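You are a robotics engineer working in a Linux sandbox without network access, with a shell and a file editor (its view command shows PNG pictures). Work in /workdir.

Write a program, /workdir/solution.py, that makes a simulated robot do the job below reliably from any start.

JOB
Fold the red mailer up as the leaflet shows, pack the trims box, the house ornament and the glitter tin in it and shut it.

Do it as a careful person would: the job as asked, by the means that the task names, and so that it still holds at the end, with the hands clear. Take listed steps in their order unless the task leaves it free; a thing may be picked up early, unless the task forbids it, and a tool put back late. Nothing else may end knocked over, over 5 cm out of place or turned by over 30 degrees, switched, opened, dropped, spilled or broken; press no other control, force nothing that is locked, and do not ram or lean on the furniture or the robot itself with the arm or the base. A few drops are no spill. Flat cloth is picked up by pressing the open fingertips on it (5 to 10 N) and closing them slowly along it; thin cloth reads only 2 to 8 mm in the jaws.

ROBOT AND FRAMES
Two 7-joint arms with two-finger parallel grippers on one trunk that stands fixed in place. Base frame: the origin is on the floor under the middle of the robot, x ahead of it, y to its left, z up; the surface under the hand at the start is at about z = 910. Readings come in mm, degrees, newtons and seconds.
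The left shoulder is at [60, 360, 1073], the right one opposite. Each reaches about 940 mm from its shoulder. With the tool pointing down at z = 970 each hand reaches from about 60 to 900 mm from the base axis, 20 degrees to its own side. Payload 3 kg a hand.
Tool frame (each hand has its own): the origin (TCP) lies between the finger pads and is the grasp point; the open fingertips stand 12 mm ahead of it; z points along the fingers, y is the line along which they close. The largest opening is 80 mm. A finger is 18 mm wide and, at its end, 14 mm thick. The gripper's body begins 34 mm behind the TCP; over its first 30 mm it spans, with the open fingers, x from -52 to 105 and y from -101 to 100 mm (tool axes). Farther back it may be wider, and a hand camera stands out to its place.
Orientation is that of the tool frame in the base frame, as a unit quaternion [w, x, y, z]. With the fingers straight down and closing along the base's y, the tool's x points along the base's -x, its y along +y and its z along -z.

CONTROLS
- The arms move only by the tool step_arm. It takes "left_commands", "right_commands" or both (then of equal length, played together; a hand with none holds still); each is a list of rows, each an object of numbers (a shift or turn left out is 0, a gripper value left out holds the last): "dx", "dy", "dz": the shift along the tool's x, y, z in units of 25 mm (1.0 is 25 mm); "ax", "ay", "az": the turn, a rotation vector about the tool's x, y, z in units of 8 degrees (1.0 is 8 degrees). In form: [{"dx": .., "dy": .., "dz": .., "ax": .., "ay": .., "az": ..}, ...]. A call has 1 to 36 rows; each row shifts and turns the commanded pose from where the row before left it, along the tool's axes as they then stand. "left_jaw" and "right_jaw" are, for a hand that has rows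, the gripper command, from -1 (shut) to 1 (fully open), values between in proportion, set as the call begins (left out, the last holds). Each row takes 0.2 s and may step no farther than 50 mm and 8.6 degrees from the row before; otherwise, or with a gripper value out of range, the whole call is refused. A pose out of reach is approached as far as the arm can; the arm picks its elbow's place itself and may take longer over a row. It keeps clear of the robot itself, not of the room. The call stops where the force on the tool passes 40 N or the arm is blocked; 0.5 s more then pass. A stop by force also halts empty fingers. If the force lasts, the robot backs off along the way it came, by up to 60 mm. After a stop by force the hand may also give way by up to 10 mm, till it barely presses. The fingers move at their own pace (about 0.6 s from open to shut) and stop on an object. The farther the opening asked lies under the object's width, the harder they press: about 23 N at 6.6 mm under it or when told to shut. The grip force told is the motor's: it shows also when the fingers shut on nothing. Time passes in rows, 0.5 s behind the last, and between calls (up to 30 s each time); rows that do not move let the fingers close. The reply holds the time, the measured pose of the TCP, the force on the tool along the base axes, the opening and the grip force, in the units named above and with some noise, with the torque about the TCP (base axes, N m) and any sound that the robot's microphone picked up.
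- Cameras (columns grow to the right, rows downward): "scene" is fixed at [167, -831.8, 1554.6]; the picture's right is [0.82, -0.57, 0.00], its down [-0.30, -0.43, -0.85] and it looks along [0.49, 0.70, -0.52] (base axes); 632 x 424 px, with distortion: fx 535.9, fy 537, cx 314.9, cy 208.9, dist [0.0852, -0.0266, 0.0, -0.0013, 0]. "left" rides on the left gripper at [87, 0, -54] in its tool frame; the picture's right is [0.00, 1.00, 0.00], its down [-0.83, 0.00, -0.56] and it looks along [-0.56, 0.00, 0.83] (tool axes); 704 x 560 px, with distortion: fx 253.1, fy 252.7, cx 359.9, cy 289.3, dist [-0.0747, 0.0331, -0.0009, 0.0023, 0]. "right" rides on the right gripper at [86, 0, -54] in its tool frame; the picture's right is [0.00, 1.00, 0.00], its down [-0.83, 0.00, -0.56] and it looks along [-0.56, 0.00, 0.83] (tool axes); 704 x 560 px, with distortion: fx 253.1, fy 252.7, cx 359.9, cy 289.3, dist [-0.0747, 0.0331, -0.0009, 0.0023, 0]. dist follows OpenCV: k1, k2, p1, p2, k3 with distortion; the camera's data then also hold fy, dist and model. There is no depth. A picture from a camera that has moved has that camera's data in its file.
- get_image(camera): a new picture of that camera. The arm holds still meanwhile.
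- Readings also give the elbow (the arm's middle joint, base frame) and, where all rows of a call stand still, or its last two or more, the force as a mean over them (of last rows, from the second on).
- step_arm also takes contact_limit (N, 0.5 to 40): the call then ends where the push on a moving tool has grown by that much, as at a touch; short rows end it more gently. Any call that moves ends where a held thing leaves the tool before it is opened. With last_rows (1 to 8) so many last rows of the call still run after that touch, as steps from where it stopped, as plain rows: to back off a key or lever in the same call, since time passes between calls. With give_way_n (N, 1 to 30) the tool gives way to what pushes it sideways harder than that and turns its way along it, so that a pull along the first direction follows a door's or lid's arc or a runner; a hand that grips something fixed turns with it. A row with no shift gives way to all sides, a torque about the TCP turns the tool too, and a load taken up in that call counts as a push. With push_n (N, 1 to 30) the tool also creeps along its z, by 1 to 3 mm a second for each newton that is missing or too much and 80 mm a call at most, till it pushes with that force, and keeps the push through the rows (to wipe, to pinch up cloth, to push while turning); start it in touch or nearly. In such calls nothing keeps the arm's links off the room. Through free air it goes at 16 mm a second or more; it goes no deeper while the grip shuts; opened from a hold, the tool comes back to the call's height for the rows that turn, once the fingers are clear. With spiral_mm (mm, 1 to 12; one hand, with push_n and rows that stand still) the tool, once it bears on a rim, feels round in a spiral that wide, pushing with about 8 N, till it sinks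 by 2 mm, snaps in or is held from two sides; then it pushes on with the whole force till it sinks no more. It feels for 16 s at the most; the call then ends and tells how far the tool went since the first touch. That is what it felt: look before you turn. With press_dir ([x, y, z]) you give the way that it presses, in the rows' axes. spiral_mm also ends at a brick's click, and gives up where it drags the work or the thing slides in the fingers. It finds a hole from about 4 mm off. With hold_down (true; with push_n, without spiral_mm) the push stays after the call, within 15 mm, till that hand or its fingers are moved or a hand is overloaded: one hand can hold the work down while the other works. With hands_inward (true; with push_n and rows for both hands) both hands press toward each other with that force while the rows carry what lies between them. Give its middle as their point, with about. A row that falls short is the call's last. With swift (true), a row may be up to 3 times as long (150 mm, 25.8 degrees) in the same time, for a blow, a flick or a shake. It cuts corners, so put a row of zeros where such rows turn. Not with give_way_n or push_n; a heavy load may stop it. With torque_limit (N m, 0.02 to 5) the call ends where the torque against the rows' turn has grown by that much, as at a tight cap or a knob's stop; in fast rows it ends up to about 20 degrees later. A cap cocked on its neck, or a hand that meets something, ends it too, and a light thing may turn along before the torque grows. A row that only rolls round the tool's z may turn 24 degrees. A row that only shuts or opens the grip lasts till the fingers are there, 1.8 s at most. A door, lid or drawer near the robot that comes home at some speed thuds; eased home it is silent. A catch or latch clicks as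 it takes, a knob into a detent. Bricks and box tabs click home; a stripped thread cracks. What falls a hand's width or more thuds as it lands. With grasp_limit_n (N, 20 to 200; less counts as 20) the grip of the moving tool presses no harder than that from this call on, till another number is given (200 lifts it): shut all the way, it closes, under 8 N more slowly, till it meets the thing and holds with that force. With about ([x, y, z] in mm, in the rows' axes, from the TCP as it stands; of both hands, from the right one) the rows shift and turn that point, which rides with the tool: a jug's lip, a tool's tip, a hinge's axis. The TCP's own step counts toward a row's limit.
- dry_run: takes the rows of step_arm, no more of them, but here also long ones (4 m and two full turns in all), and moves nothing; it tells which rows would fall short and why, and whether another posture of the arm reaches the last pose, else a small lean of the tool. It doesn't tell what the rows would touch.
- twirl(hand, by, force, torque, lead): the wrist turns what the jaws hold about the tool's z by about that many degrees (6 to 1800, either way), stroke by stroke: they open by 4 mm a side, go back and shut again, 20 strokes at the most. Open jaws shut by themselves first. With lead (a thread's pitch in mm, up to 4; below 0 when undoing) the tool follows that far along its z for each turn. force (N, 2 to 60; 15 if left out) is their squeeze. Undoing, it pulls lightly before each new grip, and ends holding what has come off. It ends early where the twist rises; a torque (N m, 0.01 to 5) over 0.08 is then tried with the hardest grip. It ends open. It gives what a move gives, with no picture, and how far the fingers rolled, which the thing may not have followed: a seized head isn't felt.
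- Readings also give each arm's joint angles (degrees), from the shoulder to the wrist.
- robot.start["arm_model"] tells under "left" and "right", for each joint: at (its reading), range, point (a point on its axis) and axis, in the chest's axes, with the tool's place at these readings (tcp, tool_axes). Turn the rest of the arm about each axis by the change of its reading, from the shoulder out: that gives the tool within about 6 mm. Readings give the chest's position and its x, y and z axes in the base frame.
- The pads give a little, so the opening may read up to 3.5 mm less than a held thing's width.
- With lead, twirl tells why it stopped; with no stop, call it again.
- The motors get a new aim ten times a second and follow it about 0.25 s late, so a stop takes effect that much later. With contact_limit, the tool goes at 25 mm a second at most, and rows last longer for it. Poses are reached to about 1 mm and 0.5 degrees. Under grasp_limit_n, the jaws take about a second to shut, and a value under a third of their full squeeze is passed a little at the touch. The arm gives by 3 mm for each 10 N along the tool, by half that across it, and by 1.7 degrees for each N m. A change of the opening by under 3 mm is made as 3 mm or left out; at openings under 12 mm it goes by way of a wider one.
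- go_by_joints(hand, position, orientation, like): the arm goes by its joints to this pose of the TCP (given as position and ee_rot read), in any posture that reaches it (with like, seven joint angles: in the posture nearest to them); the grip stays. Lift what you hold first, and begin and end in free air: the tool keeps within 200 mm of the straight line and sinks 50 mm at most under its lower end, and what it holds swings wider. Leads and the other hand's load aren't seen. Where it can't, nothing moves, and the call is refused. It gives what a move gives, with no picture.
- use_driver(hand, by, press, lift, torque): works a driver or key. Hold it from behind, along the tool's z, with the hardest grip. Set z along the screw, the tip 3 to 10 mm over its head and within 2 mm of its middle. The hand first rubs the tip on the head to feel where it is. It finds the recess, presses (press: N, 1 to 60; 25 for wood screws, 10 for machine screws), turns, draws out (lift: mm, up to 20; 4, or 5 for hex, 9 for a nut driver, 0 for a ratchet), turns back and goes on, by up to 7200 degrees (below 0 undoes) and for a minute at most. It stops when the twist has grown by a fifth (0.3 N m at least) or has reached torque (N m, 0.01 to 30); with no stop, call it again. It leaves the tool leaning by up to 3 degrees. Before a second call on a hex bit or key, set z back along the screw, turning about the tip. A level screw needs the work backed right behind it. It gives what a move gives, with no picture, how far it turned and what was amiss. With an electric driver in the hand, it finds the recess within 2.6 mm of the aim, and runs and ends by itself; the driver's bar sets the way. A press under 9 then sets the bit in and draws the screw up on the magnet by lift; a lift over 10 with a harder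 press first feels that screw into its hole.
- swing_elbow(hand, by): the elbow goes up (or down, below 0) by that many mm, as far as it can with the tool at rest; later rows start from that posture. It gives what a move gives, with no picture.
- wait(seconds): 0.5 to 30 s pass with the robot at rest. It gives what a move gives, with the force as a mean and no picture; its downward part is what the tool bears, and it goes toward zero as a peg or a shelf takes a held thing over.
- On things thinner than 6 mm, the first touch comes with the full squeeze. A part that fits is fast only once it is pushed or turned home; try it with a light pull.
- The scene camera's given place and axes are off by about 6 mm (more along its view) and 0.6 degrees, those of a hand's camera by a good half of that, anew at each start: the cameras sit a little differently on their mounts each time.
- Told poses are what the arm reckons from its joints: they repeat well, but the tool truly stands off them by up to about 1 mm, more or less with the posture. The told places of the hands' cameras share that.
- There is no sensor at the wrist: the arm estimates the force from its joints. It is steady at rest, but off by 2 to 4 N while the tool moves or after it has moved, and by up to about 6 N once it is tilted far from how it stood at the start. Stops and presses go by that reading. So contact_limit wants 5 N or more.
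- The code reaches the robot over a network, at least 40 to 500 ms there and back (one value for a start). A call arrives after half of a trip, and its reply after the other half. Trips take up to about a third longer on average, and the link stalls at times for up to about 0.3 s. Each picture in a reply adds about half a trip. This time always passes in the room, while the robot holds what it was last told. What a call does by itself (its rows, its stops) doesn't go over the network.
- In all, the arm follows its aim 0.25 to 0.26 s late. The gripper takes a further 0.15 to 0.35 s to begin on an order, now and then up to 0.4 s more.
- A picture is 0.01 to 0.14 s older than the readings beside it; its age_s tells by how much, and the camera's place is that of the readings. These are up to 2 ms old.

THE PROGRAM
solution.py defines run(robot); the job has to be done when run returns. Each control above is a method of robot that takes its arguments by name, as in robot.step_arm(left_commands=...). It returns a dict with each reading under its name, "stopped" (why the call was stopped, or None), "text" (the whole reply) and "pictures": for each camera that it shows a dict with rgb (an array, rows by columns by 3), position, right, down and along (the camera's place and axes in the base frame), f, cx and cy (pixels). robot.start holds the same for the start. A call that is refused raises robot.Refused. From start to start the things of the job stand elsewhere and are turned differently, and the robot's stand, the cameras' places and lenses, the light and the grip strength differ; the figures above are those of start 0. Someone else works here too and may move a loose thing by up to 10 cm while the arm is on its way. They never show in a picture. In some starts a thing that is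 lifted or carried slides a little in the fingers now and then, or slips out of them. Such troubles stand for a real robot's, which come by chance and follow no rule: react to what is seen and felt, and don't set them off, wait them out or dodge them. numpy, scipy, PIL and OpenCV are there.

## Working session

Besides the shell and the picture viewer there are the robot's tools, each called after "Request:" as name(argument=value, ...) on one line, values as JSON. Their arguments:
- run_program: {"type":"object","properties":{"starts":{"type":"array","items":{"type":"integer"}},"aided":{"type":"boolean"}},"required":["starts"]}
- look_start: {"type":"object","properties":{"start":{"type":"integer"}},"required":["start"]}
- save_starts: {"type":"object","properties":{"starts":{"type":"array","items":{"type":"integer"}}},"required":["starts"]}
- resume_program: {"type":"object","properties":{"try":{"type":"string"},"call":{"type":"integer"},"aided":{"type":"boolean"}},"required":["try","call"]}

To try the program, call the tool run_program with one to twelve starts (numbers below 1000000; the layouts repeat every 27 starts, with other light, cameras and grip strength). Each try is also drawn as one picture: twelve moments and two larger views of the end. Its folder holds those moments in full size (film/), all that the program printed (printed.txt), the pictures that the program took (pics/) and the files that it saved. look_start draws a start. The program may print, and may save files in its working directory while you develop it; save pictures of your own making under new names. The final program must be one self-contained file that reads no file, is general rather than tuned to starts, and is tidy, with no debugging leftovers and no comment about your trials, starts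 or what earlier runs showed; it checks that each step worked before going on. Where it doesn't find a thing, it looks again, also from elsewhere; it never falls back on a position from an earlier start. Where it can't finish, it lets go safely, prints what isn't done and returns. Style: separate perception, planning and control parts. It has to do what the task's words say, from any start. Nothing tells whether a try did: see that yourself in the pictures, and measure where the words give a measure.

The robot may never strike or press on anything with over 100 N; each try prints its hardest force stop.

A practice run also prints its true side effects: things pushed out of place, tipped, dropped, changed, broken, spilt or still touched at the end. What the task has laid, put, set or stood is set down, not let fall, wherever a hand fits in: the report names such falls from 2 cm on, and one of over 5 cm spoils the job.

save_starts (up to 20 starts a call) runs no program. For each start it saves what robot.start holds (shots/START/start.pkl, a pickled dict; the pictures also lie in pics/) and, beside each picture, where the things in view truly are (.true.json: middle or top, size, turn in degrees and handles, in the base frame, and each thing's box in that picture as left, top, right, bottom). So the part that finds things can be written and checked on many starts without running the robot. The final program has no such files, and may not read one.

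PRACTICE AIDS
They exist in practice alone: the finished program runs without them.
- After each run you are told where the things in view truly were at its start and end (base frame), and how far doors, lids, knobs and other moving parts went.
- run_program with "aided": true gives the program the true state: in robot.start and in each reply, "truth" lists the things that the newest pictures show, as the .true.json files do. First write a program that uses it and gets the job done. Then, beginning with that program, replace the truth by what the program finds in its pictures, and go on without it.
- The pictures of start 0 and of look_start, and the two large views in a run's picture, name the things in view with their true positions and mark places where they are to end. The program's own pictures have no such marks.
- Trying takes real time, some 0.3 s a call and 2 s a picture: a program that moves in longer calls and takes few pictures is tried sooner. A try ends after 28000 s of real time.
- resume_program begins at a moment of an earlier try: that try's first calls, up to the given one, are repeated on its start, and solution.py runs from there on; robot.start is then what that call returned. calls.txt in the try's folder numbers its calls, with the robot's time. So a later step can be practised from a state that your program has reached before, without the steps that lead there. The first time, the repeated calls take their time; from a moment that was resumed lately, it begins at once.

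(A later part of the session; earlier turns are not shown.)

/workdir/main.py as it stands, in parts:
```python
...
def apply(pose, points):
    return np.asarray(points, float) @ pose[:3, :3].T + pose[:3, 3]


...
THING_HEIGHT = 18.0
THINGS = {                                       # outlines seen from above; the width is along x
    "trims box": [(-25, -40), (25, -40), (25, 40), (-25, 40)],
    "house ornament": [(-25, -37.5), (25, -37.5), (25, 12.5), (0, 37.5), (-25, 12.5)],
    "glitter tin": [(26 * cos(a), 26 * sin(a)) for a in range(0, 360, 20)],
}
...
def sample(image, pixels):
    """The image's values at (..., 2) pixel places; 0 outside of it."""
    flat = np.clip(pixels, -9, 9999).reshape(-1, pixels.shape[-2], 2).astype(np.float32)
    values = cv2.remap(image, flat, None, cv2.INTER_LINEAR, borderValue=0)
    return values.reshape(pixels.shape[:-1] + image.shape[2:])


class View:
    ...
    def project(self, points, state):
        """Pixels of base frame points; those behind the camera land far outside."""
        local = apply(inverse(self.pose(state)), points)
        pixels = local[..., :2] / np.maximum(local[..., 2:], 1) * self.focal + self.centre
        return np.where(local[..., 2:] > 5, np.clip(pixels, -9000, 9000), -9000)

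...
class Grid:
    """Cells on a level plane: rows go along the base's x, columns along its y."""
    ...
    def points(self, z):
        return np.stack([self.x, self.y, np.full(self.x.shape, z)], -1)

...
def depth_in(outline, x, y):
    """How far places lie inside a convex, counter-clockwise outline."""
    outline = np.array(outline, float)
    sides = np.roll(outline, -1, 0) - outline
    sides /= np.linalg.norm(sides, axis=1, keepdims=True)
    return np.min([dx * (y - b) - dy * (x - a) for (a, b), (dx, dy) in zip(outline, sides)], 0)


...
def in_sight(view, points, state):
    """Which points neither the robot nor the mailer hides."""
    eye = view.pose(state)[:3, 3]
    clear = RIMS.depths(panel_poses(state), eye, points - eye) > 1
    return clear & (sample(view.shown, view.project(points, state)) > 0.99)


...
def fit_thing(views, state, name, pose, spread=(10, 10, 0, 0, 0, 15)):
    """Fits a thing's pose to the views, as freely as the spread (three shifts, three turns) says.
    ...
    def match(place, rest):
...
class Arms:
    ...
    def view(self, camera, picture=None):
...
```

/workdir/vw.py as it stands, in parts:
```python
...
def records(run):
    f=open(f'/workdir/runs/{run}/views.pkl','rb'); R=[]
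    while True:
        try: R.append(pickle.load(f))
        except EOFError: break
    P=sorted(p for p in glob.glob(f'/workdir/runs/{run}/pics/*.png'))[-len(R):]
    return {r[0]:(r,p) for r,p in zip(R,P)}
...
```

```bash
cd /workdir && cat src/p3_world.py && sed -n 1,140p src/p3_things.py && cat dev.py
```

```text
class World:
    """What is known of the mailer, the things and the cameras' mounts."""

    MOUNT_SPREAD = {key: size * (1.7 if camera == "scene" else 1) for camera, keys in MOUNT_KEYS.items()
                    for key, size in zip(keys, (3.5, 3.5, 4.5, 0.35, 0.35, 0.35))}

    def __init__(self, z):
        self.state = {**dict.fromkeys([*CREASES, *self.MOUNT_SPREAD, "x", "y", "yaw"], 0.0), "z": z}
        self.things = {}                         # name: the pose of its foot
        self.rests = {}                          # name: how it rests on that, if it isn't face up
        self.packed = {}                         # name: that pose in the mailer's frame
        self.locked = set()                      # creases that can't move any more

    @property
    def mailer(self):
        return mailer_pose(self.state)

    def expect(self, pose):
        self.accept({**self.state, "x": pose[0, 3], "y": pose[1, 3], "yaw": yaw_of(pose)})

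    def calibrate(self, views, freedom=1.0):
        """Fits the cameras' mounts together with the flat blank. Tells whether all agrees."""
        spread = {key: size * freedom for key, size in self.MOUNT_SPREAD.items()}
        self.state, share = fit_mailer(views, self.state, {"x": 20, "y": 20, "yaw": 5, **spread})
        return share > 0.7

    def accept(self, state):
        self.state = state
        self.things.update({name: self.mailer @ pose for name, pose in self.packed.items()})

    def track(self, views, moved, suspects):
        """The mailer's state and the share of its rims found. moved: crease: the angle it should now
        have; suspects: the creases that may stand at any angle."""
        fits = []
        for prior in ({**self.state, **moved}, self.state)[:1 + bool(moved)]:
            fits.append(self._measure_folds(views, *self.locate(views, prior, moved), suspects))
            if fits[-1][1] > 0.78:
                break
        return max(fits, key=lambda fit: fit[1])

    def locate(self, views, prior, moved=()):
        """The mailer's state, near the prior one or shifted, and the share of its rims found."""
        fit = self._fit(views, prior, moved)
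        if fit[1] < 0.75:
            overlap, state = Overlap(views), prior
            for step, count in ((24, 11), (8, 5)):
                offsets = np.array(sorted(np.arange(-5, 6) * step, key=abs)[:count])
                state = overlap.scan(state, x=state["x"] + offsets, y=state["y"] + offsets)
                state = overlap.scan(state, yaw=state["yaw"] + offsets / 4)
            other = self._fit(views, state, moved)
            if other[1] > fit[1] + 0.05:
                return other
        return fit

    def _fit(self, views, prior, moved):
        spread = {name: 8 if name in moved else 2 for name in CREASES if name not in self.locked}
        return fit_mailer(views, prior, {"x": 8, "y": 8, "yaw": 4, **spread})

    def _measure_folds(self, views, state, share, suspects):
        """Tries every angle for the creases whose panels don't clearly show where the state has them."""
        overlap, angles, changed = Overlap(views), np.arange(-15.0, 127, 3), []
        expected, found = rim_support(views, state)
        for name in suspects:
            if name in self.locked or found @ BEYOND[name] > 0.65 * expected @ BEYOND[name] + 2:
                continue
            options = [{**state, name: angle} for angle in (state[name], *angles)]
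            supports = [rim_support(views, option) for option in options]
            scores = np.array([np.dot((-0.45, 1), support).sum() + overlap(option) / 10
                               for support, option in zip(supports, options)])
            best = scores.argmax()
            if scores[best] > scores[0] + 3.5 and supports[best][1] @ BEYOND[name] > 4:
                state, (expected, found) = options[best], supports[best]
                changed.append(name)
        return self._fit(views, state, changed) if changed else (state, share)

    def find_things(self, views, names, height=0.0):
        """Searches the counter for things. Gives the names of those that were not found."""
        grid, z = Grid((350, 1020), (-600, 600), 3.0), self.state["z"] + height + THING_HEIGHT
        missing = []
        for name, guesses in search_things(views, self.state, names, grid, z).items():
            pose, match = max((fit_thing(views, self.state, name, guess) for guess in guesses), key=lambda fit: fit[1])
            if match > GOOD_MATCH[name]:
                self.things[name] = pose
                self.rests.pop(name, None)
            else:
                missing.append(name)
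        return missing

    def find_fallen(self, views, name, ways=None):
        """Tells whether a thing that doesn't show its top was found. ways: how it may rest, if that is known."""
        match, pose, rest = search_fallen(views, self.state, name, ways or list(rests(name)))
        if match > 0.62:
            self.things[name], self.rests[name] = pose, rest
        return match > 0.62

    def standing_height(self, name):
        """How high a thing is that has come to stand on an edge; 0 if it lies flat."""
        height = apply(self.rests.get(name, np.eye(4)), body_points(name))[:, 2].max()
        return height * (height > 2 * THING_HEIGHT)

    def track_packed(self, views):
        """Follows the things in the box, which slide about when that is jolted."""
        for name, last in self.packed.items():
            guesses = [self.mailer @ shift(u, v) @ last for u in (0, -7, 7, -14, 14) for v in (0, -8, 8)]
            pose, match = max((fit_thing(views, self.state, name, guess) for guess in guesses), key=lambda fit: fit[1])
            if match > 0.84 and name not in self.rests:
                self.things[name], self.packed[name] = pose, inverse(self.mailer) @ pose

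    def outer_edge(self, name):
        """How far to the side a packed thing reaches, where the lid's wings come down deepest."""
        u, v, _ = apply(self.packed[name], wire_points(body_points(name), 21)).T
        return np.abs(u[np.abs(v) < 28]).max(initial=0)

    def track_thing(self, views, name):
        """Tells whether the thing was found again, at its last place or elsewhere."""
        if name in self.rests:
            return self.find_fallen(views, name, [self.rests[name]])
        pose, match = fit_thing(views, self.state, name, self.things[name])
        if match > GOOD_MATCH[name] - 0.25 * (displacement(name, pose, self.things[name]) < 6):
            self.things[name] = pose
            return True
        return not self.find_things(views, [name])


def displacement(name, a, b):
    """How far a thing's outline lies apart in two poses."""
    outline = [(0, 0, 0)] if name == "glitter tin" else [(x, y, 0) for x, y in THINGS[name]]
    return np.linalg.norm(apply(a, outline) - apply(b, outline), axis=1).max()


GOOD_MATCH = {"trims box": 0.82, "house ornament": 0.82, "glitter tin": 0.66}


def top_colours(name, x, y):
    """How a thing that lies on the dark counter looks from above, at these places on it."""
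    white = (225, 225, 225)
    if name == "trims box":
        layers = [(True, (55, 105, 65)), ((y > -10) & (np.abs(x) < (32 - y) * 0.345), white),
                  ((np.abs(x) < 19) & (np.abs(y + 24.5) < 4), (105, 145, 115))]
    elif name == "house ornament":
        column, row = np.abs(np.abs(x) - 13.7) < 7, np.abs(wrap(y - 3, 28.3)) < 7
        layers = [(True, (70, 70, 75)), (column | row, (125, 125, 125)), (column & row, white),
                  ((np.abs(x) < 5.5) & (y < -12), (150, 55, 60)),
                  ((np.abs(x) < 5.5) & (np.abs(y - 8) < 5.5), (215, 185, 100))]
    else:
        radius, angle = np.hypot(x, y), np.abs(wrap(bearing(x, y), 60))
        out, aside = radius * cos(angle), radius * sin(angle)
        twigs = (aside < 4) & ((np.abs(out - aside - 9) < 1) | (np.abs(out - aside - 13) < 0.7))
        layers = [(True, (55, 85, 160)), ((radius < 18) & ((aside < 0.9) | twigs), white)]
    colours = np.full((*x.shape, 3), 50, np.float32)
    for where, colour in layers:
        colours[where & (depth_in(THINGS[name], x, y) > 0)] = colour
    return colours


def depth_in(outline, x, y):
    """How far places lie inside a convex, counter-clockwise outline."""
    outline = np.array(outline, float)
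    sides = np.roll(outline, -1, 0) - outline
    sides /= np.linalg.norm(sides, axis=1, keepdims=True)
    return np.min([dx * (y - b) - dy * (x - a) for (a, b), (dx, dy) in zip(outline, sides)], 0)


def features(rgb):
    """Brightness and, weighted more, two colour differences."""
    return (rgb @ np.array([[0.33, 1.5, -0.5], [0.33, -1.5, -0.5], [0.33, 0, 1]])).astype(np.float32)


def detail(view, points, state):
    """How many pixels of the view a square mm of a level face at the points fills."""
    to_eye = view.pose(state)[:3, 3] - points
    return view.focal.prod() * np.maximum(to_eye[..., 2], 0) / np.linalg.norm(to_eye, axis=-1) ** 3


def in_sight(view, points, state):
    """Which points neither the robot nor the mailer hides."""
    eye = view.pose(state)[:3, 3]
    clear = RIMS.depths(panel_poses(state), eye, points - eye) > 1
    return clear & (sample(view.shown, view.project(points, state)) > 0.99)


def search_things(views, state, names, grid, z):
    """Looks for the things' tops at that height. Gives the likeliest poses of each thing's foot."""
    points, blend, weights = grid.points(z), 0, 1e-9
    for view in views:
        pixels = view.project(points, state)
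        weight = (sample(view.shown, pixels) * detail(view, points, state) ** 2)[..., None]
        blend, weights = blend + weight * sample(view.rgb, pixels), weights + weight
    seen = cv2.GaussianBlur(features(blend / weights), (0, 0), 2 / grid.cell)
    patch = Grid((-16 * grid.cell, 17 * grid.cell), (-16 * grid.cell, 17 * grid.cell), grid.cell)
    found = {}
    for name in names:
        yaws, scores = np.arange(0, 60 if name == "glitter tin" else 360, 12), []
        for yaw in yaws:
            x, y, _ = np.moveaxis(apply(turn("z", -yaw), patch.points(0)), -1, 0)
            pattern = cv2.GaussianBlur(features(top_colours(name, x, y)), (0, 0), 2 / grid.cell)
            mask = np.float32(depth_in(THINGS[name], x, y) > -7)
            pattern = (pattern - pattern[mask > 0].mean(0)) * mask[..., None]
            sums, squares = (cv2.filter2D(image, -1, mask) for image in (seen, seen ** 2))
            spread = np.sqrt(np.maximum(squares - sums ** 2 / mask.sum(), 0).sum(-1) + 100 * mask.sum())
            match = sum(cv2.filter2D(seen[..., k], -1, pattern[..., k]) for k in range(3))
            scores.append(match / spread / np.linalg.norm(pattern))
        best = np.max(scores, 0)
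        peaks = np.argwhere(best == ndimage.maximum_filter(best, int(30 / grid.cell)))
        peaks = peaks[np.argsort(-best[tuple(peaks.T)])[:3]]
        found[name] = [flat_pose(*grid.place(peak), z - THING_HEIGHT,
                                 yaws[np.argmax([score[tuple(peak)] for score in scores])]) for peak in peaks]
    return found


def fit_thing(views, state, name, pose, spread=(10, 10, 0, 0, 0, 15)):
    """Fits a thing's pose to the views, as freely as the spread (three shifts, three turns) says.
    Gives the pose and how well its top matches, from 0 to 1."""
    grid = Grid((-42, 42.1), (-42, 42.1), 0.5)
    inside = depth_in(THINGS[name], grid.x, grid.y)[::3, ::3] > 2
    points = grid.points(THING_HEIGHT)[::3, ::3][inside]
    pattern = cv2.GaussianBlur(features(top_colours(name, grid.x, grid.y)), (0, 0), 2.4)[::3, ::3][inside]

    def standard(values, use):
        """Without the even slope that glare adds, and of unit spread."""
        ramps = points[use] / 20
        values = values - ramps @ np.linalg.lstsq(ramps, values, rcond=None)[0]
        return values.ravel() / np.sqrt((values ** 2).sum(1).mean() + 25)

    def moved(change):
        values = [change.get(k, 0.0) for k in range(6)]
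        return pose @ make_pose(values[:3], Rotation.from_rotvec(values[3:], True).as_matrix())

    def pairs(change):
        for view, use in usable:
            pixels = view.project(apply(moved(change), points[use]), state)
            yield standard(features(sample(view.rgb, pixels)), use), standard(pattern[use], use)

    def misses(change):
        return np.concatenate([seen - wanted for seen, wanted in pairs(change)])

    usable = [(view, in_sight(view, apply(pose, points), state)) for view in views]
    usable = [(view, use) for view, use in usable if use.mean() > 0.5]
    sharpness = [detail(view, pose[:3, 3], state) * use.mean() ** 4 for view, use in usable]
    usable = [pair for pair, sharp in zip(usable, sharpness) if sharp > max(sharpness) / 3]
    if not usable:
        return pose, 0.0
    spread = {k: value for k, value in enumerate(spread) if value}
    change = prior = dict.fromkeys(spread, 0.0)
    for _ in range(9):
        change, _ = solve(misses, change, prior, spread, 1.5, nudge=0.4)
    return moved(change), max(np.corrcoef(*pair)[0, 1] for pair in pairs(change))


def body_points(name):
    return np.array([(x, y, z) for x, y in THINGS[name] for z in (0, THING_HEIGHT)], float)


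def rests(name):
    """The poses in which a fallen thing can lie over the origin: face down, or on an edge along x."""
    outline = np.array(THINGS[name], float)
    yield turn("y", 180, (0, 0, THING_HEIGHT / 2))
    for a, b in list(zip(outline, np.roll(outline, -1, 0)))[:1 if name == "glitter tin" else 3]:
        pose = turn("x", 90) @ turn("z", -bearing(*(b - a)))
        points = apply(pose, body_points(name))
        yield shift(*-(points.min(0) + points.max(0) * (1, 1, 0)) / (2, 2, 1)) @ pose


def colour_mask(view, name):
    """The pixels that may show a thing from any side: those of its own colour, and white ones."""
    r, g, b = cv2.split(view.rgb)
    white = (view.rgb.min(-1) > 1.7 * np.median(view.rgb.min(-1)[view.red < 0.5])) & (view.red < 0.5)
    tint = {"trims box": (g - np.maximum(r, b)) / (g + 12), "glitter tin": (b - np.maximum(r, g)) / (b + 12)}
    own = tint[name] > 0.16 if name in tint else white
    return [cv2.morphologyEx(np.uint8(mask * view.shown), cv2.MORPH_CLOSE, np.ones((5, 5)))
            for mask in (own, own | white)]
"""dev wrapper: logs estimates against truth, saves the job at each step"""
import sys,pickle,traceback,glob,time
sys.path.insert(0,'/workdir')
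import main; from main import *
np.set_printoptions(precision=1,suppress=True,linewidth=200)
F=[]
def log(*a):
    if not F: F.append(open('log.txt','w'))
    print(*a,file=F[0],flush=True)
def where():
    f=[x for x in traceback.extract_stack() if x.filename.endswith('main.py') and x.name not in('move','go','go_both','<listcomp>','set_jaws','attempt')]
    return '>'.join(x.name for x in f[-2:])+':%d'%f[-1].lineno if f else ''
short=lambda n:''.join(w[0] for w in n.split())
class Proxy:
    def __init__(s,r,n=0): s.r=r; s.n=n; s.Refused=r.Refused; s.start=r.start; s.tr={}; s.raw=[(c,p,{k:v for k,v in r.start.items() if k!='pictures'}) for c,p in r.start.get('pictures',{}).items()]; s.last=r.start; s.all=[]; s.note(r.start)
    def note(s,x):
        for t in x.get('truth') or []:
            o=s.tr.get(t['name'])
            if o and t['name'] in (*THINGS,'red mailer') and np.linalg.norm(np.subtract(t['centre'],o['centre']))>12: log('  .#%d MOVED'%s.n,t['name'],np.round([*o['centre'],o['yaw']]).astype(int),'->',np.round([*t['centre'],t['yaw'],t.get('tilt',0)]).astype(int),'since',o['n'])
            s.tr[t['name']]={**t,'n':s.n}; s.all.append(t)
    def inside(s,x):
        T={t['name']:t for t in x.get('truth') or []}; m=T.get('red mailer'); L=s.__dict__.setdefault('ins',{})
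        if not m: return
        if m.get('tilt',0)>2 and L: log('  .#%d mailer tilt'%s.n,m['tilt'])
        if m.get('tilt',0)>2: return
        for name in THINGS:
            if name in T:
                P=inverse(flat_pose(*m['centre'],m['yaw']))@flat_pose(*T[name]['centre'],T[name]['yaw']); q=np.array([P[0,3],P[1,3],wrap(yaw_of(P),180)*(name!='glitter tin')])
                if abs(P[0,3])>90 or abs(P[1,3])>50 or P[2,3]>15: continue
                if name not in L or np.abs(q-L[name]).max()>2: log('  #%d INBOX'%s.n,name,q); L[name]=q
    def dry_run(s,**k):
        x=s.r.dry_run(**k); s.n+=1
        if not x['text'].startswith('every row'): log('  #%d DRY'%s.n,where(),x['text'][:230].replace('\n',' '))
        return x
    def get_image(s,**k):
        x=s.r.get_image(**k); s.n+=1; s.note(x)
        s.vlog(k['camera'],x)
        if s.raw is not None: s.raw.append((k['camera'],x['pictures'][k['camera']],{a:b for a,b in s.last.items() if a!='pictures'}))
        return x
    def vlog(s,c,x):
        with open('views.pkl','ab') as f: pickle.dump((s.n,c,{a:b for a,b in x['pictures'][c].items() if a!='rgb'},{a:b for a,b in s.last.items() if a not in('pictures','text','truth')},dict(s.job.world.state),dict(s.job.world.things),x.get('truth')),f)
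    def step_arm(s,**k):
        x=s.last=s.r.step_arm(**k); s.n+=1; s.note(x); s.inside(x); H=[h for h in SIDES if h+'_commands' in k]
        ang=' '.join(short(t['name'][11:])+'=%d'%t['now'] for t in x.get('truth') or [] if 'now' in t and 'mailer' in t['name'] and abs(t['now'])>1.5 and abs(t['now']-89.5)>2)
        for t in x.get('truth') or []:
            for h in H:
                if t['name'] in THINGS and 40<x[h+'_gripper_width']<56:
                    P=make_pose(x[h+'_position'],Rotation.from_quat(np.roll(x[h+'_ee_rot'],-1)).as_matrix()); q=apply(inverse(P),t['centre'])
                    if np.linalg.norm(q)<50: ang+=' HELD%s tilt %d'%(q,t.get('tilt',0))
        heard=[l for l in x['text'].splitlines() if l.startswith('heard')]
        log('  .#%d t=%.0f'%(s.n,x['t']),where(),*['%s p%s F%s w%.1f g%.0f'%(h[0],np.round(x[h+'_position']).astype(int),np.round(x[h+'_force']).astype(int),x[h+'_gripper_width'],x[h+'_finger_force']) for h in H],ang,'|',*[str(np.round(x[h+'_joint angles']).astype(int)) for h in H])
        if x['stopped'] or heard: log('  #%d'%s.n,where(),(x['stopped'] or '')[:110],*heard)
        return x
    def __getattr__(s,name):
        def f(**k): x=s.last=getattr(s.r,name)(**k); s.n+=1; s.note(x); log('  #%d'%s.n,name,where(),x['stopped'] or '',*[str(np.round(x[h+'_joint angles']).astype(int)) for h in SIDES]); return x
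        return f
def start(robot,first=0,last=99,src=None,patch=None,at=None,call=None):
    job=Job(robot); n=0
    if src:
        d=pickle.load(open('/workdir/runs/%s/job%d.pkl'%(src,first if at is None else at),'rb')); n=d.pop('n'); job.__dict__.update(d); job.arms.reading=robot.start; job.world.__dict__.setdefault('rests',{})
        if call: n=call; job.arms.aim={h:job.arms.pose(h) for h in SIDES}
    p=job.arms.robot=Proxy(robot,n); p.job=job; p.raw=None if src else p.raw; W=World
    def report(self,tag,st=None,share=0):
        st=st or self.state; m=p.tr.get('red mailer'); o=[]
        for name in CREASES:
            t=p.tr.get('red mailer '+{'front':'front wall','back':'back wall','tuck':'tuck flap'}.get(name,name.replace('outer','outer wall').replace('inner','inner wall').replace('top','wall top').replace('wing','lid wing')))
            if t and p.n-t['n']<4 and (abs(t['now']-st[name])>2.5 or abs(t['now'])>15 and abs(t['now']-90)>1.5): o.append('%s=%d%+.0f'%(short(name),t['now'],st[name]-t['now']))
            elif not t and abs(st[name])>15: o.append('%s~%d'%(short(name),st[name]))
        log(' #%d'%p.n,tag,'%.2f'%share,np.round([st['x'],st['y'],st['yaw']]).astype(int),'err',np.array([st['x']-m['centre'][0],st['y']-m['centre'][1],wrap(st['yaw']-m['yaw'])]) if m else '',*o)
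    def hook(cls,name,after):
        g=getattr(cls,name)
        def f(self,*a,**k): r=g(self,*a,**k); after(self,r,*a); return r
        setattr(cls,name,f)
    def thing(self,r,views,name):
        t=p.tr.get(name); P=self.things[name]
        log(' #%d'%p.n,name,r,np.round([*P[:2,3],yaw_of(P)]).astype(int),'err',(np.r_[P[:3,3]+[0,0,9]-t['centre'],wrap(yaw_of(P)-t['yaw'],180)],t['tilt']) if t else '', apply(inverse(self.mailer),t['centre']) if t else '')
    hook(W,'track',lambda self,r,*a:report(self,where().split(':')[0],*r)); hook(W,'calibrate',lambda self,r,*a:report(self,'calibrate')); hook(W,'track_thing',thing)
    hook(World,'locate',lambda self,r,*a:'check_place' in where() and log(' #%d check'%p.n,where(),'%.2f'%r[1],np.array([r[0][k]-self.state[k] for k in('x','y','yaw')])))
    def fallen(self,r,views,name,*a):
        t=p.tr.get(name); P=self.things[name]; log(' #%d fallen'%p.n,name,r,'%.2f'%SF[0],'h%d'%self.standing_height(name),np.round([*P[:2,3],yaw_of(P)]).astype(int),'true',np.round([*t['centre'],t['yaw'],t['tilt']]).astype(int))
    SF=[0]; sf=main.search_fallen
    def sf2(*a): r=sf(*a); SF[0]=r[0]; return r
    main.search_fallen=sf2; hook(W,'find_fallen',fallen)
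    gb=Arms.go_back
    def go_back(self): log('== TROUBLE #%d'%p.n,sys.exc_info()[1]); gb(self)
    Arms.go_back=go_back
    if patch: patch(job)
    for i,(name,step) in enumerate(job.steps()):
        if i<first: continue
        job.arms.robot=None; pickle.dump({**{k:v for k,v in job.__dict__.items() if not callable(v)},'n':p.n},open('job%d.pkl'%i,'wb')); job.arms.robot=p
        if i>=last: break
        log('== %d %s call %d t=%.0f'%(i,name,p.n,job.arms.reading['t']))
        try: ok=job.attempt(name,step)
        except Exception: log(traceback.format_exc()); raise
        if i==0 and p.raw: pickle.dump((p.raw,p.all),open('survey.pkl','wb')); p.raw=None
        if not ok: log('== FAILED',name); return job
    log('== END call %d t=%.0f'%(p.n,job.arms.reading['t']))
    return job
```

```bash
cd /workdir && sed -n 1,60p src/p4_poses.py; grep -n "LOBBY\|LOOKOUTS" src/p4*.py; for r in 129_start64 129_start65 129_start67 129_start71 129_start60; do echo $r; grep -n "TROUBLE" runs/$r/log.txt | cut -c1-160; done
```

```text
# =================================================================================================
# Planning: tool poses in the mailer's frame, written for the right hand and the right side
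# =================================================================================================

LOOKOUTS = (placed((160, -110, 235), downward(-45, 35)), placed((130, -130, 280), downward(-75, 25)))
LOBBY = (240, -85, 185)                          # a place where the hand can turn freely
FRONT_PAD = (-HALF_FINGER, 0, TIP)               # the fingertips' edge on the side without camera
REAR_PAD = (HALF_FINGER, 0, TIP)                 # and the one on the camera's side


def folded(*creases):
    """The move of the last panel in a chain of (crease, angle)."""
    pose = np.eye(4)
    for name, angle in creases:
        pose = pose @ crease_turn(name if name in PANELS else f"right {name}", angle)
    return pose


def sweep(start, end, step):
    """Angles from the start to the end, no more than a step apart."""
    return np.linspace(start, end, int(np.ceil(abs(end - start) / step)) + 1)


def tipped(roll, pivot, pitch=0.0):
    """The mailer rolled up about the line u = pivot, and pitched up about its front crease."""
    return turn("y", roll * np.sign(pivot), (pivot, 0, 0)) @ turn("x", pitch, (0, FRONT_V, 0))


BASE_HOLD = placed((58, 25, CARD), downward(-90, -15), FRONT_PAD)
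MIDDLE_HOLD = placed((30, -12, CARD), downward(-90, 2), REAR_PAD)
FLAP_HOLD = placed((205, 0, CARD), downward(0, 15), REAR_PAD)
TOP_HOLD = turn("y", -8, (96, 0, 70.9)) @ placed((96, 0, 70.9), pointing((-1, 0, 0), (0, 0, 1)), FRONT_PAD)

FRONT_FINGER = (HALF_FINGER, OPEN / 2, TIP)


def front_lift(angle, gap=0.0):
    """One open finger behind the front wall; while that lies flat, it comes from under the rim."""
    lean = np.interp(angle, (15, 60), (40, 3))
    slope, overlap = min(lean, 90 - angle), np.interp(angle, (15, 50), (15.5, 12.5))
    rim = apply(folded(("front", angle)), (80, FRONT_V - FRONT_HEIGHT, -gap))
    return placed(rim + overlap * np.array([0, sin(slope), -cos(slope)]),
                  turn("x", lean) @ downward(0, 25), FRONT_FINGER)


def front_pinch(u, angle, height=34.0, pitch=0.0):
    """The front wall between the fingers, from above."""
    return folded(("front", angle - 90)) @ placed((u, FRONT_V, CARD / 2 + height), downward(0, pitch))


def wing_pinch(bend, lag=0.0, skew=5.0, v=183.0):
    """A wing between the fingers, from the side, in the lid's frame."""
    axes = turn("x", -lag) @ turn("z", skew) @ pointing((-1, 0, 0), (0, 1, 0))
    return folded(("wing", bend)) @ placed((113, v, CARD / 2), axes)


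def lid_lever(angle):
    """One open finger, from the side, behind the wing of a lid that is in line with the back wall."""
src/p4_poses.py:7:LOOKOUTS = (placed((160, -110, 235), downward(-45, 35)), placed((130, -130, 280), downward(-75, 25)))
src/p4_poses.py:8:LOBBY = (240, -85, 185)                          # a place where the hand can turn freely
129_start64
433:== TROUBLE #549 the right wall's tabs didn't click home
129_start65
76:== TROUBLE #119 the left hand missed the card
129_start67
129_start71
340:== TROUBLE #475 the trims box isn't seen in the box
350:== TROUBLE #492 a move of the right hand is out of reach
361:== TROUBLE #510 a move of the right hand is out of reach
372:== TROUBLE #528 a move of the right hand is out of reach
383:== TROUBLE #546 a move of the right hand is out of reach
394:== TROUBLE #564 a move of the right hand is out of reach
129_start60
61:== TROUBLE #91 the thing left the fingers
64:== TROUBLE #93 a move of the right hand is out of reach
68:== TROUBLE #96 a move of the right hand is out of reach
72:== TROUBLE #99 a move of the right hand is out of reach
76:== TROUBLE #102 a move of the right hand is out of reach
80:== TROUBLE #105 a move of the right hand is out of reach
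84:== TROUBLE #108 a move of the right hand is out of reach
```

```bash
cd /workdir && sed -n 325,352p runs/129_start71/log.txt | cut -c1-230; echo; sed -n 392,420p runs/129_start71/log.txt | cut -c1-200; for r in 129_start6{1,2,3,4,5,6,7,8,9} 129_start70; do echo $r; grep -n " False" runs/$r/log.txt | cut -c1-160; done; ls runs/129_start71/pics | sed -n 1,200p | grep -n "47[0-9]"
```

```text
  .#463 MOVED trims box [ 634 -283  951  147] -> [ 435 -150 1088    0    4] since 460
  .#463 t=703 put_in>carry:1980 r p[ 434 -150 1095] F[ 1  2 -2] w48.4 g36 riw=91 tf=7 l=8 HELD[ 0.9 -0.2  7. ] tilt 4 | [ 82 -40 -49 142 -27  61 -42]
  .#465 MOVED trims box [ 435 -150 1088    0] -> [ 520  124 1017  -92   20] since 463
  .#465 t=710 put_in>carry:1980 r p[ 521  122 1024] F[-1  1 -2] w48.4 g37 l=8 tf=7 HELD[ 1.5 -0.2  7.6] tilt 20 | [ 77  18 -34 111  31  38  25]
 #467 check put_in>check_place:1722 0.59 [1.9 0.2 0.2]
  .#469 MOVED trims box [ 520  124 1017  -92] -> [521 137 934 -92  20] since 467
  .#469 t=713 pack>put_in:2338 r p[521 135 941] F[-1  2 -1] w48.4 g36 l=8 riw=91 HELD[ 1.3 -0.4  7. ] tilt 20 | [ 72  27 -27 111  40  30  19]
  .#470 MOVED trims box [521 137 934 -92] -> [522 141 922 -93   0] since 469
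  #470 INBOX trims box [-51.   2.  -3.]
  .#470 t=715 pack>put_in:2340 r p[521 135 941] F[-1  2 -1] w55.4 g0 l=8 riw=91 HELD[ 1.9 -0.7 19.7] tilt 0 | [ 72  27 -27 111  40  30  19]
  #471 INBOX trims box [-54.   2.  -3.]
  .#471 t=717 pack>put_in:2344 r p[522 137 941] F[ 0  1 -1] w47.3 g0 l=8 riw=91 HELD[ 2.4 -0.1 19.6] tilt 0 | [ 72  27 -27 110  40  31  19]
  .#472 t=718 pack>put_in:2345 r p[522 133 941] F[ 0  2 -1] w53.5 g0 l=8 riw=91 HELD[ 2.3  3.8 21.1] tilt 0 | [ 72  26 -27 111  40  30  19]
  .#474 t=721 pack>put_in:2346 r p[ 521  122 1030] F[-1  1 -2] w53.5 g0 l=7 tf=7 | [ 78  18 -35 111  30  38  26]
 #475 trims box False [523 144 -90] err (array([-2. , -0.9, -2. ,  2.9]), 2) [-56.4   5.   14. ]
== TROUBLE #475 the trims box isn't seen in the box
  .#477 t=726 look>retire:1698 r p[ 408  -70 1144] F[ 0  2 -2] w53.5 g0 tf=7 riw=91 l=6 | [ 66 -38 -27 153 -27  29  14]
  #478 go_by_joints retire>take_posture:1580  [ 11 -38  28 152  39  33 -33] [  2 -34  -5 132  -3  82  -2]
  .#480 t=733 look>retire:1698 l p[ 410  248 1145] F[-1  4  0] w30.4 g0 tf=7 riw=91 | [ 24 -54 -12 163  11  40 -37]
 #482 pack>look 0.87 [522  89 -91] err [-0.3 -0.8  0.2] t=7-3 rt=87+2 ri=91-2
  .#484 t=737 stand_by>travel:1786 l p[ 430  390 1201] F[-1  1  1] w30.4 g0 tf=7 riw=91 l=6 | [  2 -34  -5 132  -3  82  -1]
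  .#486 t=740 seek>travel:1786 r p[ 492  144 1200] F[ 1  2 -1] w53.5 g0 tf=7 l=6 | [  4  26  62  80 -32  83  66]
  .#488 t=743 stand_by>travel:1786 l p[ 430  390 1200] F[0 2 1] w30.4 g0 tf=7 l=6 | [  2 -34  -5 132  -3  82  -2]
  .#490 t=749 look_down>travel:1786 r p[ 476   94 1169] F[ 0  1 -1] w53.5 g0 tf=7 l=6 | [-17  24  87 102 -60  82 -79]
  #492 DRY travel>_in_reach:1645 right hand would fall short: row 4 (row 4: the arm would meet the other arm; short by 20.0 mm and 0.0 degrees; no clear posture reaches the last pose from here; it does with the tool turned by [12.
== TROUBLE #492 a move of the right hand is out of reach
  .#493 t=750 go_back:1624 r p[ 476   94 1169] F[ 0  2 -1] w53.5 g0 tf=7 l=6 | [-17  24  87 102 -60  82 -79]
  .#495 t=757 look>retire:1698 r p[ 410  -69 1145] F[-1  1 -2] w53.5 g0 tf=7 riw=91 l=6 | [-80  59 127 148 -66  52  40]

  .#562 t=882 look_down>travel:1786 r p[ 480   95 1171] F[ 2  0 -1] w53.5 g0 tf=6 l=6 | [-15  24  85 101 -60  83 -79]
  #564 DRY travel>_in_reach:1645 right hand would fall short: row 4 (row 4: the arm would meet the other arm; short by 12.0 mm and 0.0 degrees; no clear posture reaches the last pose from here; it doe
== TROUBLE #564 a move of the right hand is out of reach
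  .#565 t=883 go_back:1624 r p[ 480   95 1171] F[ 2  0 -1] w53.5 g0 tf=6 l=6 | [-15  24  85 101 -60  83 -79]
  .#567 t=889 look>retire:1698 r p[ 432  -76 1144] F[ 0  1 -2] w53.5 g0 tf=6 riw=91 l=6 | [-80  59 124 146 -63  49  30]
  #568 go_by_joints retire>take_posture:1580  [  9 -35  27 149  43  34 -43] [  7 -34  -9 132  -5  82   0]
  .#570 t=898 look>retire:1698 l p[ 410  243 1146] F[ 0  4 -1] w30.4 g0 tf=6 riw=91 | [ 28 -54 -14 164   5  38 -27]
 #572 pack>look 0.87 [532  96 -84] err [ 0.4 -0.7 -0.5] rt=87+2 ri=91-2
  .#574 t=902 stand_by>travel:1786 l p[ 431  390 1200] F[-1  2  1] w30.4 g0 tf=6 riw=91 l=7 | [  8 -35 -10 132  -5  82   1]
  .#576 t=906 seek>travel:1786 r p[ 502  146 1199] F[ 0  1 -1] w53.5 g0 tf=6 l=7 | [  7  28  60  78 -33  84  65]
  .#579 t=911 stand_by>travel:1786 r p[ 428 -370 1199] F[ 0  2 -1] w53.5 g0  | [-25 -36  17 132  10  83 -12]
  .#581 t=918 look_down>travel:1786 l p[ 481  100 1170] F[-1  5  0] w30.4 g0 tf=6 l=7 | [  43  -21   -2  133  -38   56 -101]
  .#584 t=920 look_down>travel:1786 l p[ 530  201 1170] F[-1  3  0] w30.4 g0 tf=6 l=7 | [  38  -24  -12  137  -40   49 -111]
 #585 trims box True [530 150 -87] err (array([ 0.6, -0.5, -3. ,  0. ]), 0) [-54.8   1.9  12. ]
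  .#587 t=925 look>retire:1698 r p[ 439  -73 1145] F[ 0  2 -2] w53.5 g0 tf=6 l=7 | [  7 -33  28 148  44  35 -45]
  .#589 t=931 look>retire:1698 l p[ 408  245 1144] F[-1  5  0] w30.4 g0 tf=6 riw=91 | [ 27 -55 -13 164   4  38 -26]
 #591 pack>look 0.87 [532  97 -84] err [ 0.3 -0.5 -0.5] rt=87+2 ri=91-2
== 9 pack the house ornament call 591 t=931
  .#593 t=935 hold_front>approach:1689 r p[ 472 -151 1095] F[ 0  2 -2] w36.3 g0 tf=6 riw=91 | [  0 -18  26 133   8  63 -75]
  .#595 t=937 hold_front>approach:1691 r p[ 481   62 1025] F[ 0  1 -2] w36.3 g0 l=5 riw=91 tf=6 | [  9  13  38 112 -10  57 -43]
 #596 check hold_front>check_place:1722 0.47 [ 3.2  2.7 -0.9]
  .#598 t=940 begin>hold_front:1737 r p[481  61 955] F[-1  1 -2] w36.3 g0 riw=91 l=6 | [  9  19  38 116 -16  49 -40]
  .#599 t=941 hold_front>shut_on_card:1729 r p[481  61 955] F[ 0  1 -2] w2.6 g37 riw=91 l=6 | [  9  19  38 116 -16  49 -40]
  .#600 MOVED red mailer [532  97 912 -84] -> [517  90 912 -90   0] since 599
  .#600 MOVED trims box [529 150 922 -87] -> [519 143 922 -93   0] since 599
  .#600 t=942 pack>begin:2079 r p[462  60 956] F[0 0 0] w2.6 g37 riw=91 l=6 | [ 10  17  38 119 -15  48 -34]
  .#601 t=944 begin>let_go:1750 r p[462  60 956] F[ 1  2 -2] w29.7 g0 riw=91 l=6 | [ 10  17  38 119 -15  48 -34]
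  .#602 t=945 begin>let_go:1751 r p[ 461   60 1016] F[ 0  0 -2] w29.7 g0 riw=91 l=6 tf=6 | [  9  11  40 116  -9  56 -37]
  .#604 t=949 look>retire:1698 r p[ 408  -69 1146] F[ 0  2 -2] w29.7 g0 tf=6 riw=91 | [  8 -40  31 151  42  35 -36]
129_start61
129_start62
129_start63
129_start64
37: #62 trims box False [ 767 -200  -90] err (array([-2.1,  1. ,  0. , 14. ]), 0) [396.  169.1   9. ]
129_start65
327: #472 trims box False [ 738 -120   90] err (array([-0.9, -1. ,  0. , 19. ]), 0) [315.8 174.3   9. ]
129_start66
129_start67
38: #63 trims box False [ 666 -120  -90] err (array([-2.6,  0. ,  0. , 11. ]), 0) [305.   69.6   9. ]
129_start68
129_start69
129_start70
```

```bash
cd /workdir && sed -n 22,50p runs/129_start64/log.txt | cut -c1-200; echo; sed -n 318,335p runs/129_start65/log.txt | cut -c1-200; ls runs/129_start71/pics | tr '\n' ' ' | cut -c1-1500; cat vw.py; cat t27.py
```

```text
 #43 trims box True [ 776 -153  -19] err (array([ 0.7, -1.4,  0. , -0.1]), 0) [347.  175.1   9. ]
  .#44 t=73 stand_by>travel:1786 l p[ 430  390 1200] F[ 0 -1  0] w30.3 g0  | [-22 -35  13 132   8  82 -12]
  .#47 t=78 pick_up>come_over:1892 r p[ 765 -164 1020] F[ 1  3 -2] w69.9 g0  | [ -10   32   29   90   -8   49 -208]
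 #48 trims box True [ 776 -153  -18] err (array([ 1.1, -0.5,  0. ,  0.5]), 0) [347.  175.1   9. ]
  .#50 t=81 pick_up>grip:1922 r p[ 771 -159  958] F[ 2  2 -3] w69.9 g0  | [ -12   38   32   90  -15   44 -205]
  .#51 t=83 pick_up>grip:1923 r p[ 774 -155  925] F[ 1  3 -1] w69.9 g0  | [ -10   42   31   90  -17   41 -204]
  .#52 t=85 pick_up>grip:1924 r p[ 774 -155  925] F[ 0  3 -1] w52.5 g23  HELD[3.2 0.3 6.3] tilt 1 | [ -10   42   31   90  -17   41 -204]
  .#53 MOVED trims box [ 777 -152  920  -33] -> [ 773 -156  950  -33    1] since 52
  .#53 t=86 pick_up>grip:1925 r p[ 770 -159  956] F[ 1  1 -2] w52.2 g22  HELD[2.6 0.1 7.2] tilt 1 | [ -12   38   32   90  -16   44 -205]
  .#57 MOVED trims box [ 773 -156  950  -33] -> [ 764 -199  951 -104    1] since 53
  .#57 t=92 park>carry:1980 r p[ 759 -197  957] F[2 2 0] w52.2 g23  HELD[ 3.9 -0.3  7.1] tilt 1 | [   6   31   10   95  -21   44 -128]
  .#58 MOVED trims box [ 764 -199  951 -104] -> [ 769 -201  921 -104    1] since 57
  .#58 t=94 lay_out>park:1995 r p[ 764 -200  927] F[2 3 0] w52.2 g22  HELD[ 3.4 -0.6  6.8] tilt 1 | [   6   34   10   95  -22   41 -127]
  .#59 t=96 lay_out>park:1996 r p[ 764 -199  927] F[2 3 0] w70.3 g0  | [   6   34   10   95  -22   41 -127]
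  .#61 t=98 park>come_over:1892 r p[ 753 -194 1019] F[ 1  2 -2] w70.3 g0  | [   5   26   12   94  -19   50 -130]
 #62 trims box False [ 767 -200  -90] err (array([-2.1,  1. ,  0. , 14. ]), 0) [396.  169.1   9. ]
  .#63 t=101 stand_by>travel:1786 l p[ 430  389 1199] F[1 0 2] w30.3 g0  | [-22 -35  14 132   8  82 -12]
  .#65 t=108 seek>travel:1786 r p[ 700 -199 1200] F[1 2 1] w70.3 g0  | [14 12  0 87 -3 72 16]
  .#67 t=111 stand_by>travel:1786 l p[ 430  390 1200] F[ 1  0 -2] w30.3 g0  | [-22 -35  13 132   8  82 -12]
  .#69 t=118 look_down>travel:1786 r p[ 718 -252 1170] F[0 2 1] w70.3 g0  | [   7    4    6  109  -28   40 -130]
  .#72 t=121 look_down>travel:1786 r p[ 768 -152 1170] F[ 0  2 -2] w70.3 g0  | [  16   18    5   89  -32   49 -124]
 #73 trims box True [ 770 -203 -105] err (array([ 0.8, -1.7,  0. , -0.8]), 0) [396.  169.1   9. ]
  .#75 t=127 overlook>travel:1786 r p[ 625   28 1136] F[ 1  2 -1] w70.3 g0 l p[ 626  330 1136] F[-1 -1  1] w30.3 g0  | [ 20  16  12  93  14  58 -54] [ -8  -1   5 112  21  68 -91]
== 2 raise the front wall call 77 t=127
  .#79 t=133 look>retire:1698 r p[ 490   34 1146] F[ 0  2 -1] w70.3 g0  | [ 17 -12  25 132  14  24 -13]
  .#81 t=136 look>retire:1698 l p[ 490  353 1145] F[1 0 1] w30.3 g0  | [-14 -34   6 148  41  51 -75]
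 #83 raise_front_wall>look 0.93 [600 193 -90] err [-0.4 -2.1 -0. ]
  #84 go_by_joints lift_front_wall>take_posture:1580  [-64  31 111 129 -50  34  32] [-14 -35   6 148  41  51 -75]
  .#86 t=145 lift_front_wall>approach:1689 l p[ 515  433 1095] F[ 0 -1  0] w79.5 g0  | [-30  -7  20 121   0  81 -10]

  .#462 t=752 pick_up>grip:1924 r p[ 756 -113  925] F[1 1 0] w50.2 g28  HELD[ 3.2 -1.7  5.8] tilt 1 | [ -16   45   42   92  -37   42 -172]
  .#463 MOVED trims box [ 759 -109  920  127] -> [ 755 -112  951  127    1] since 462
  .#463 t=753 pick_up>grip:1925 r p[ 752 -115  956] F[-2  1 -2] w50.2 g28  HELD[ 2.7 -1.3  6.2] tilt 1 | [ -17   42   44   92  -35   45 -173]
  .#467 MOVED trims box [ 755 -112  951  127] -> [ 734 -118  952   71    2] since 463
  .#467 t=758 park>carry:1980 r p[ 730 -117  957] F[ 0  0 -2] w50.2 g28  HELD[ 2.  -0.9  5.6] tilt 2 | [  -2   34   29   94  -36   50 -113]
  .#468 MOVED trims box [ 734 -118  952   71] -> [ 739 -119  922   71    1] since 467
  .#468 t=760 pick_up>park:1995 r p[ 735 -118  927] F[-1  0 -1] w50.2 g28  HELD[ 2.8 -1.2  5.9] tilt 1 | [  -2   37   28   94  -38   47 -111]
  .#469 t=762 pick_up>park:1996 r p[ 735 -118  927] F[ 0  0 -1] w70.2 g0  | [  -2   37   28   94  -38   47 -111]
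  .#471 t=764 park>come_over:1892 r p[ 723 -114 1019] F[-2  0 -2] w70.2 g0  | [  -4   29   31   94  -32   55 -116]
 #472 trims box False [ 738 -120   90] err (array([-0.9, -1. ,  0. , 19. ]), 0) [315.8 174.3   9. ]
  .#473 t=766 stand_by>travel:1786 l p[ 430  390 1200] F[ 0  0 -1] w29.7 g0  | [ -6 -34   1 132   0  82  -5]
  .#475 t=773 seek>travel:1786 r p[ 701 -120 1200] F[ 0  1 -1] w70.2 g0  | [ 8 18 16 79 -9 75 25]
  .#477 t=776 stand_by>travel:1786 l p[ 430  390 1200] F[1 1 1] w29.7 g0  | [ -6 -34   1 132   1  82  -5]
  .#479 t=783 look_down>travel:1786 r p[ 689 -169 1170] F[-1 -2  0] w70.2 g0  | [  -1    4   22  108  -34   46 -120]
  .#482 t=785 look_down>travel:1786 r p[ 739  -69 1170] F[ 1  0 -2] w70.2 g0  | [   5   22   28   85  -44   58 -112]
 #483 trims box True [ 742 -122   71] err (array([ 2.6, -3.4,  0. , -0.4]), 0) [315.8 174.3   9. ]
  .#484 t=787 stand_by>travel:1786 l p[ 430  390 1200] F[1 0 0] w29.7 g0  | [ -6 -34   1 133   1  82  -5]
  .#487 t=795 pick_up>come_over:1892 r p[ 734 -120 1021] F[-1  0  0] w70.2 g0  | [ 14  30   8  86 -10  60  45]
000_left.json 000_left.png 000_right.json 000_right.png 000_scene.json 000_scene.png 003_right.json 003_right.png 004_left.json 004_left.png 008_right.json 008_right.png 009_left.json 009_left.png 013_right.json 013_right.png 014_left.json 014_left.png 015_scene.json 015_scene.png 019_right.json 019_right.png 022_right.json 022_right.png 030_right.json 030_right.png 046_right.json 046_right.png 050_right.json 050_right.png 051_left.json 051_left.png 056_right.json 056_right.png 057_left.json 057_left.png 072_right.json 072_right.png 073_left.json 073_left.png 077_right.json 077_right.png 079_left.json 079_left.png 090_right.json 090_right.png 091_left.json 091_left.png 097_right.json 097_right.png 098_left.json 098_left.png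 110_left.json 110_left.png 139_right.json 139_right.png 140_left.json 140_left.png 145_right.json 145_right.png 156_right.json 156_right.png 157_left.json 157_left.png 167_right.json 167_right.png 229_right.json 229_right.png 230_left.json 230_left.png 235_right.json 235_right.png 245_right.json 245_right.png 246_left.json 246_left.png 251_right.json 251_right.png 294_right.json 294_right.png 295_left.json 295_left.png 300_left.json 300_left.png 344_right.json 344_right.png 345_left.json 345_left.png 350_left.json 350_left.png 427_right.json 427_right.png 428_left.json 428_left.png 433_right.json 433_right.png 494_right.json 494_right.png 495_left.json 495_left.png 502_right.json 502_right.png 513_right.json 513_right.png 514_left.json 514_left.png 522_rig
"""vw.views(run) -> {call: (View, state, things, truth)} from a dev run"""
import pickle,glob,numpy as np
from PIL import Image
from main import *
def records(run):
    f=open(f'/workdir/runs/{run}/views.pkl','rb'); R=[]
    while True:
        try: R.append(pickle.load(f))
        except EOFError: break
    P=sorted(p for p in glob.glob(f'/workdir/runs/{run}/pics/*.png'))[-len(R):]
    return {r[0]:(r,p) for r,p in zip(R,P)}
def view(rec):
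    (n,c,pic,rd,st,th,tr),p=rec
    class Rb: start=rd
    return Arms(Rb).view(c,{**pic,'rgb':np.array(Image.open(p).convert('RGB'))}),st,th,tr
import sys,vw,re,time
from main import *
np.set_printoptions(precision=1,suppress=True,linewidth=200)
def fit(V,st,name,M,start):
    best=max((fit_thing(V,st,name,M@shift(du,dv)@start) for du in (0,-7,7,-14,14) for dv in (0,-8,8)),key=lambda f:f[1])
    return best
for run in sys.argv[1:]:
    R=vw.records(run); L=open(f'runs/{run}/log.txt').read(); m=re.search(r'== 13 .* call (\d+)',L)
    if not m: continue
    n=int(m.group(1)); ks=[k for k in R if k<=n][-2:]
    V=[vw.view(R[k])[0] for k in ks]; nxt=[k for k in R if k>n]
    _,st,th,tr=vw.view(R[nxt[0] if nxt else ks[-1]]); T={t['name']:t for k in ks for t in R[k][0][6]}
    M=mailer_pose(st); o=[]; t0=time.time()
    for name in THINGS:
        P,match=fit(V,st,name,M,inverse(M)@th[name]); t=T.get(name)
        e=np.r_[(M[:3,:3].T@(P[:3,3]-t['centre']))[:2],wrap(yaw_of(P)-t['yaw'],180)*(name!='glitter tin')] if t else None
        o.append('%.2f %s edge %.1f'%(match,e,np.abs(apply(inverse(M)@P,body_points(name))[:,0]).max()))
    print(run,[v.camera[0] for v in V],*o,'%.1fs'%(time.time()-t0),sep=' | ')
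```

```bash
cd /workdir && cat > t30.py <<'E'
import sys,vw,re
from main import *
from PIL import Image
np.set_printoptions(precision=2,suppress=True,linewidth=200)
for run in sys.argv[1:]:
    R=vw.records(run); L=open(f'runs/{run}/log.txt').read().splitlines()
    for i,l in enumerate(L):
        m=re.match(r' #(\d+) (trims box|house ornament|glitter tin) (True|False)',l)
        if m and 'put_in:' in L[i-1]:
            n,name=int(m.group(1)),m.group(2); V,st,th,tr=vw.view(R[n]); pose=th[name]
            grid = Grid((-42, 42.1), (-42, 42.1), 0.5)
            inside = depth_in(THINGS[name], grid.x, grid.y)[::3, ::3] > 2
            pts = apply(pose,grid.points(THING_HEIGHT)[::3, ::3][inside])
            a=(sample(V.shown, V.project(pts, st)) > 0.99)
            print(run,n,name,m.group(3),'robot-free %.2f both %.2f'%(a.mean(),in_sight(V,pts,st).mean()),'match %.2f'%fit_thing([V],st,name,pose)[1],R[n][1][-14:])
E
python t30.py 129_start6{1,2,3,4,5,6,7,8,9} 129_start7{0,1}
```

```text
129_start61 443 trims box True robot-free 1.00 both 1.00 match 0.92 /489_right.png
129_start61 480 house ornament True robot-free 1.00 both 1.00 match 0.85 /528_right.png
129_start61 509 glitter tin True robot-free 1.00 both 1.00 match 0.75 /558_right.png
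129_start62 476 trims box True robot-free 1.00 both 1.00 match 0.92 /527_right.png
129_start62 535 house ornament True robot-free 1.00 both 1.00 match 0.69 /588_right.png
129_start62 563 glitter tin True robot-free 1.00 both 1.00 match 0.82 /617_right.png
129_start63 439 trims box True robot-free 1.00 both 1.00 match 0.88 /488_right.png
129_start63 471 house ornament True robot-free 1.00 both 1.00 match 0.88 /521_right.png
129_start63 499 glitter tin True robot-free 1.00 both 1.00 match 0.83 /550_right.png
129_start64 742 trims box True robot-free 1.00 both 1.00 match 0.18 /781_right.png
129_start64 802 house ornament True robot-free 1.00 both 1.00 match -0.19 /841_right.png
129_start64 830 glitter tin True robot-free 1.00 both 1.00 match 0.83 /874_right.png
129_start65 506 trims box True robot-free 1.00 both 1.00 match 0.91 /556_right.png
129_start65 566 house ornament True robot-free 1.00 both 1.00 match 0.88 /618_right.png
129_start65 595 glitter tin True robot-free 1.00 both 1.00 match 0.80 /648_right.png
129_start66 417 trims box True robot-free 1.00 both 1.00 match 0.94 /462_right.png
129_start66 477 house ornament True robot-free 1.00 both 1.00 match 0.88 /525_right.png
129_start66 533 glitter tin True robot-free 1.00 both 1.00 match 0.80 /583_right.png
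129_start67 440 trims box True robot-free 1.00 both 1.00 match 0.97 /486_right.png
129_start67 472 house ornament True robot-free 1.00 both 1.00 match 0.86 /519_right.png
129_start67 501 glitter tin True robot-free 1.00 both 1.00 match 0.77 /549_right.png
129_start68 422 trims box True robot-free 1.00 both 1.00 match 0.92 /472_right.png
129_start68 480 house ornament True robot-free 1.00 both 1.00 match 0.88 /533_right.png
129_start68 508 glitter tin True robot-free 1.00 both 1.00 match 0.75 /562_right.png
129_start69 546 trims box True robot-free 1.00 both 1.00 match 0.91 /595_right.png
129_start69 604 house ornament True robot-free 1.00 both 1.00 match 0.86 /655_right.png
129_start69 633 glitter tin True robot-free 1.00 both 1.00 match 0.78 /685_right.png
129_start70 560 trims box True robot-free 1.00 both 1.00 match 0.88 /611_right.png
129_start70 590 house ornament True robot-free 1.00 both 1.00 match 0.89 /642_right.png
129_start70 625 glitter tin True robot-free 1.00 both 1.00 match 0.73 /678_right.png
129_start71 475 trims box False robot-free 1.00 both 1.00 match 0.78 /522_right.png
129_start71 630 house ornament True robot-free 1.00 both 1.00 match 0.88 /683_right.png
129_start71 658 glitter tin True robot-free 1.00 both 1.00 match 0.76 /712_right.png
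```

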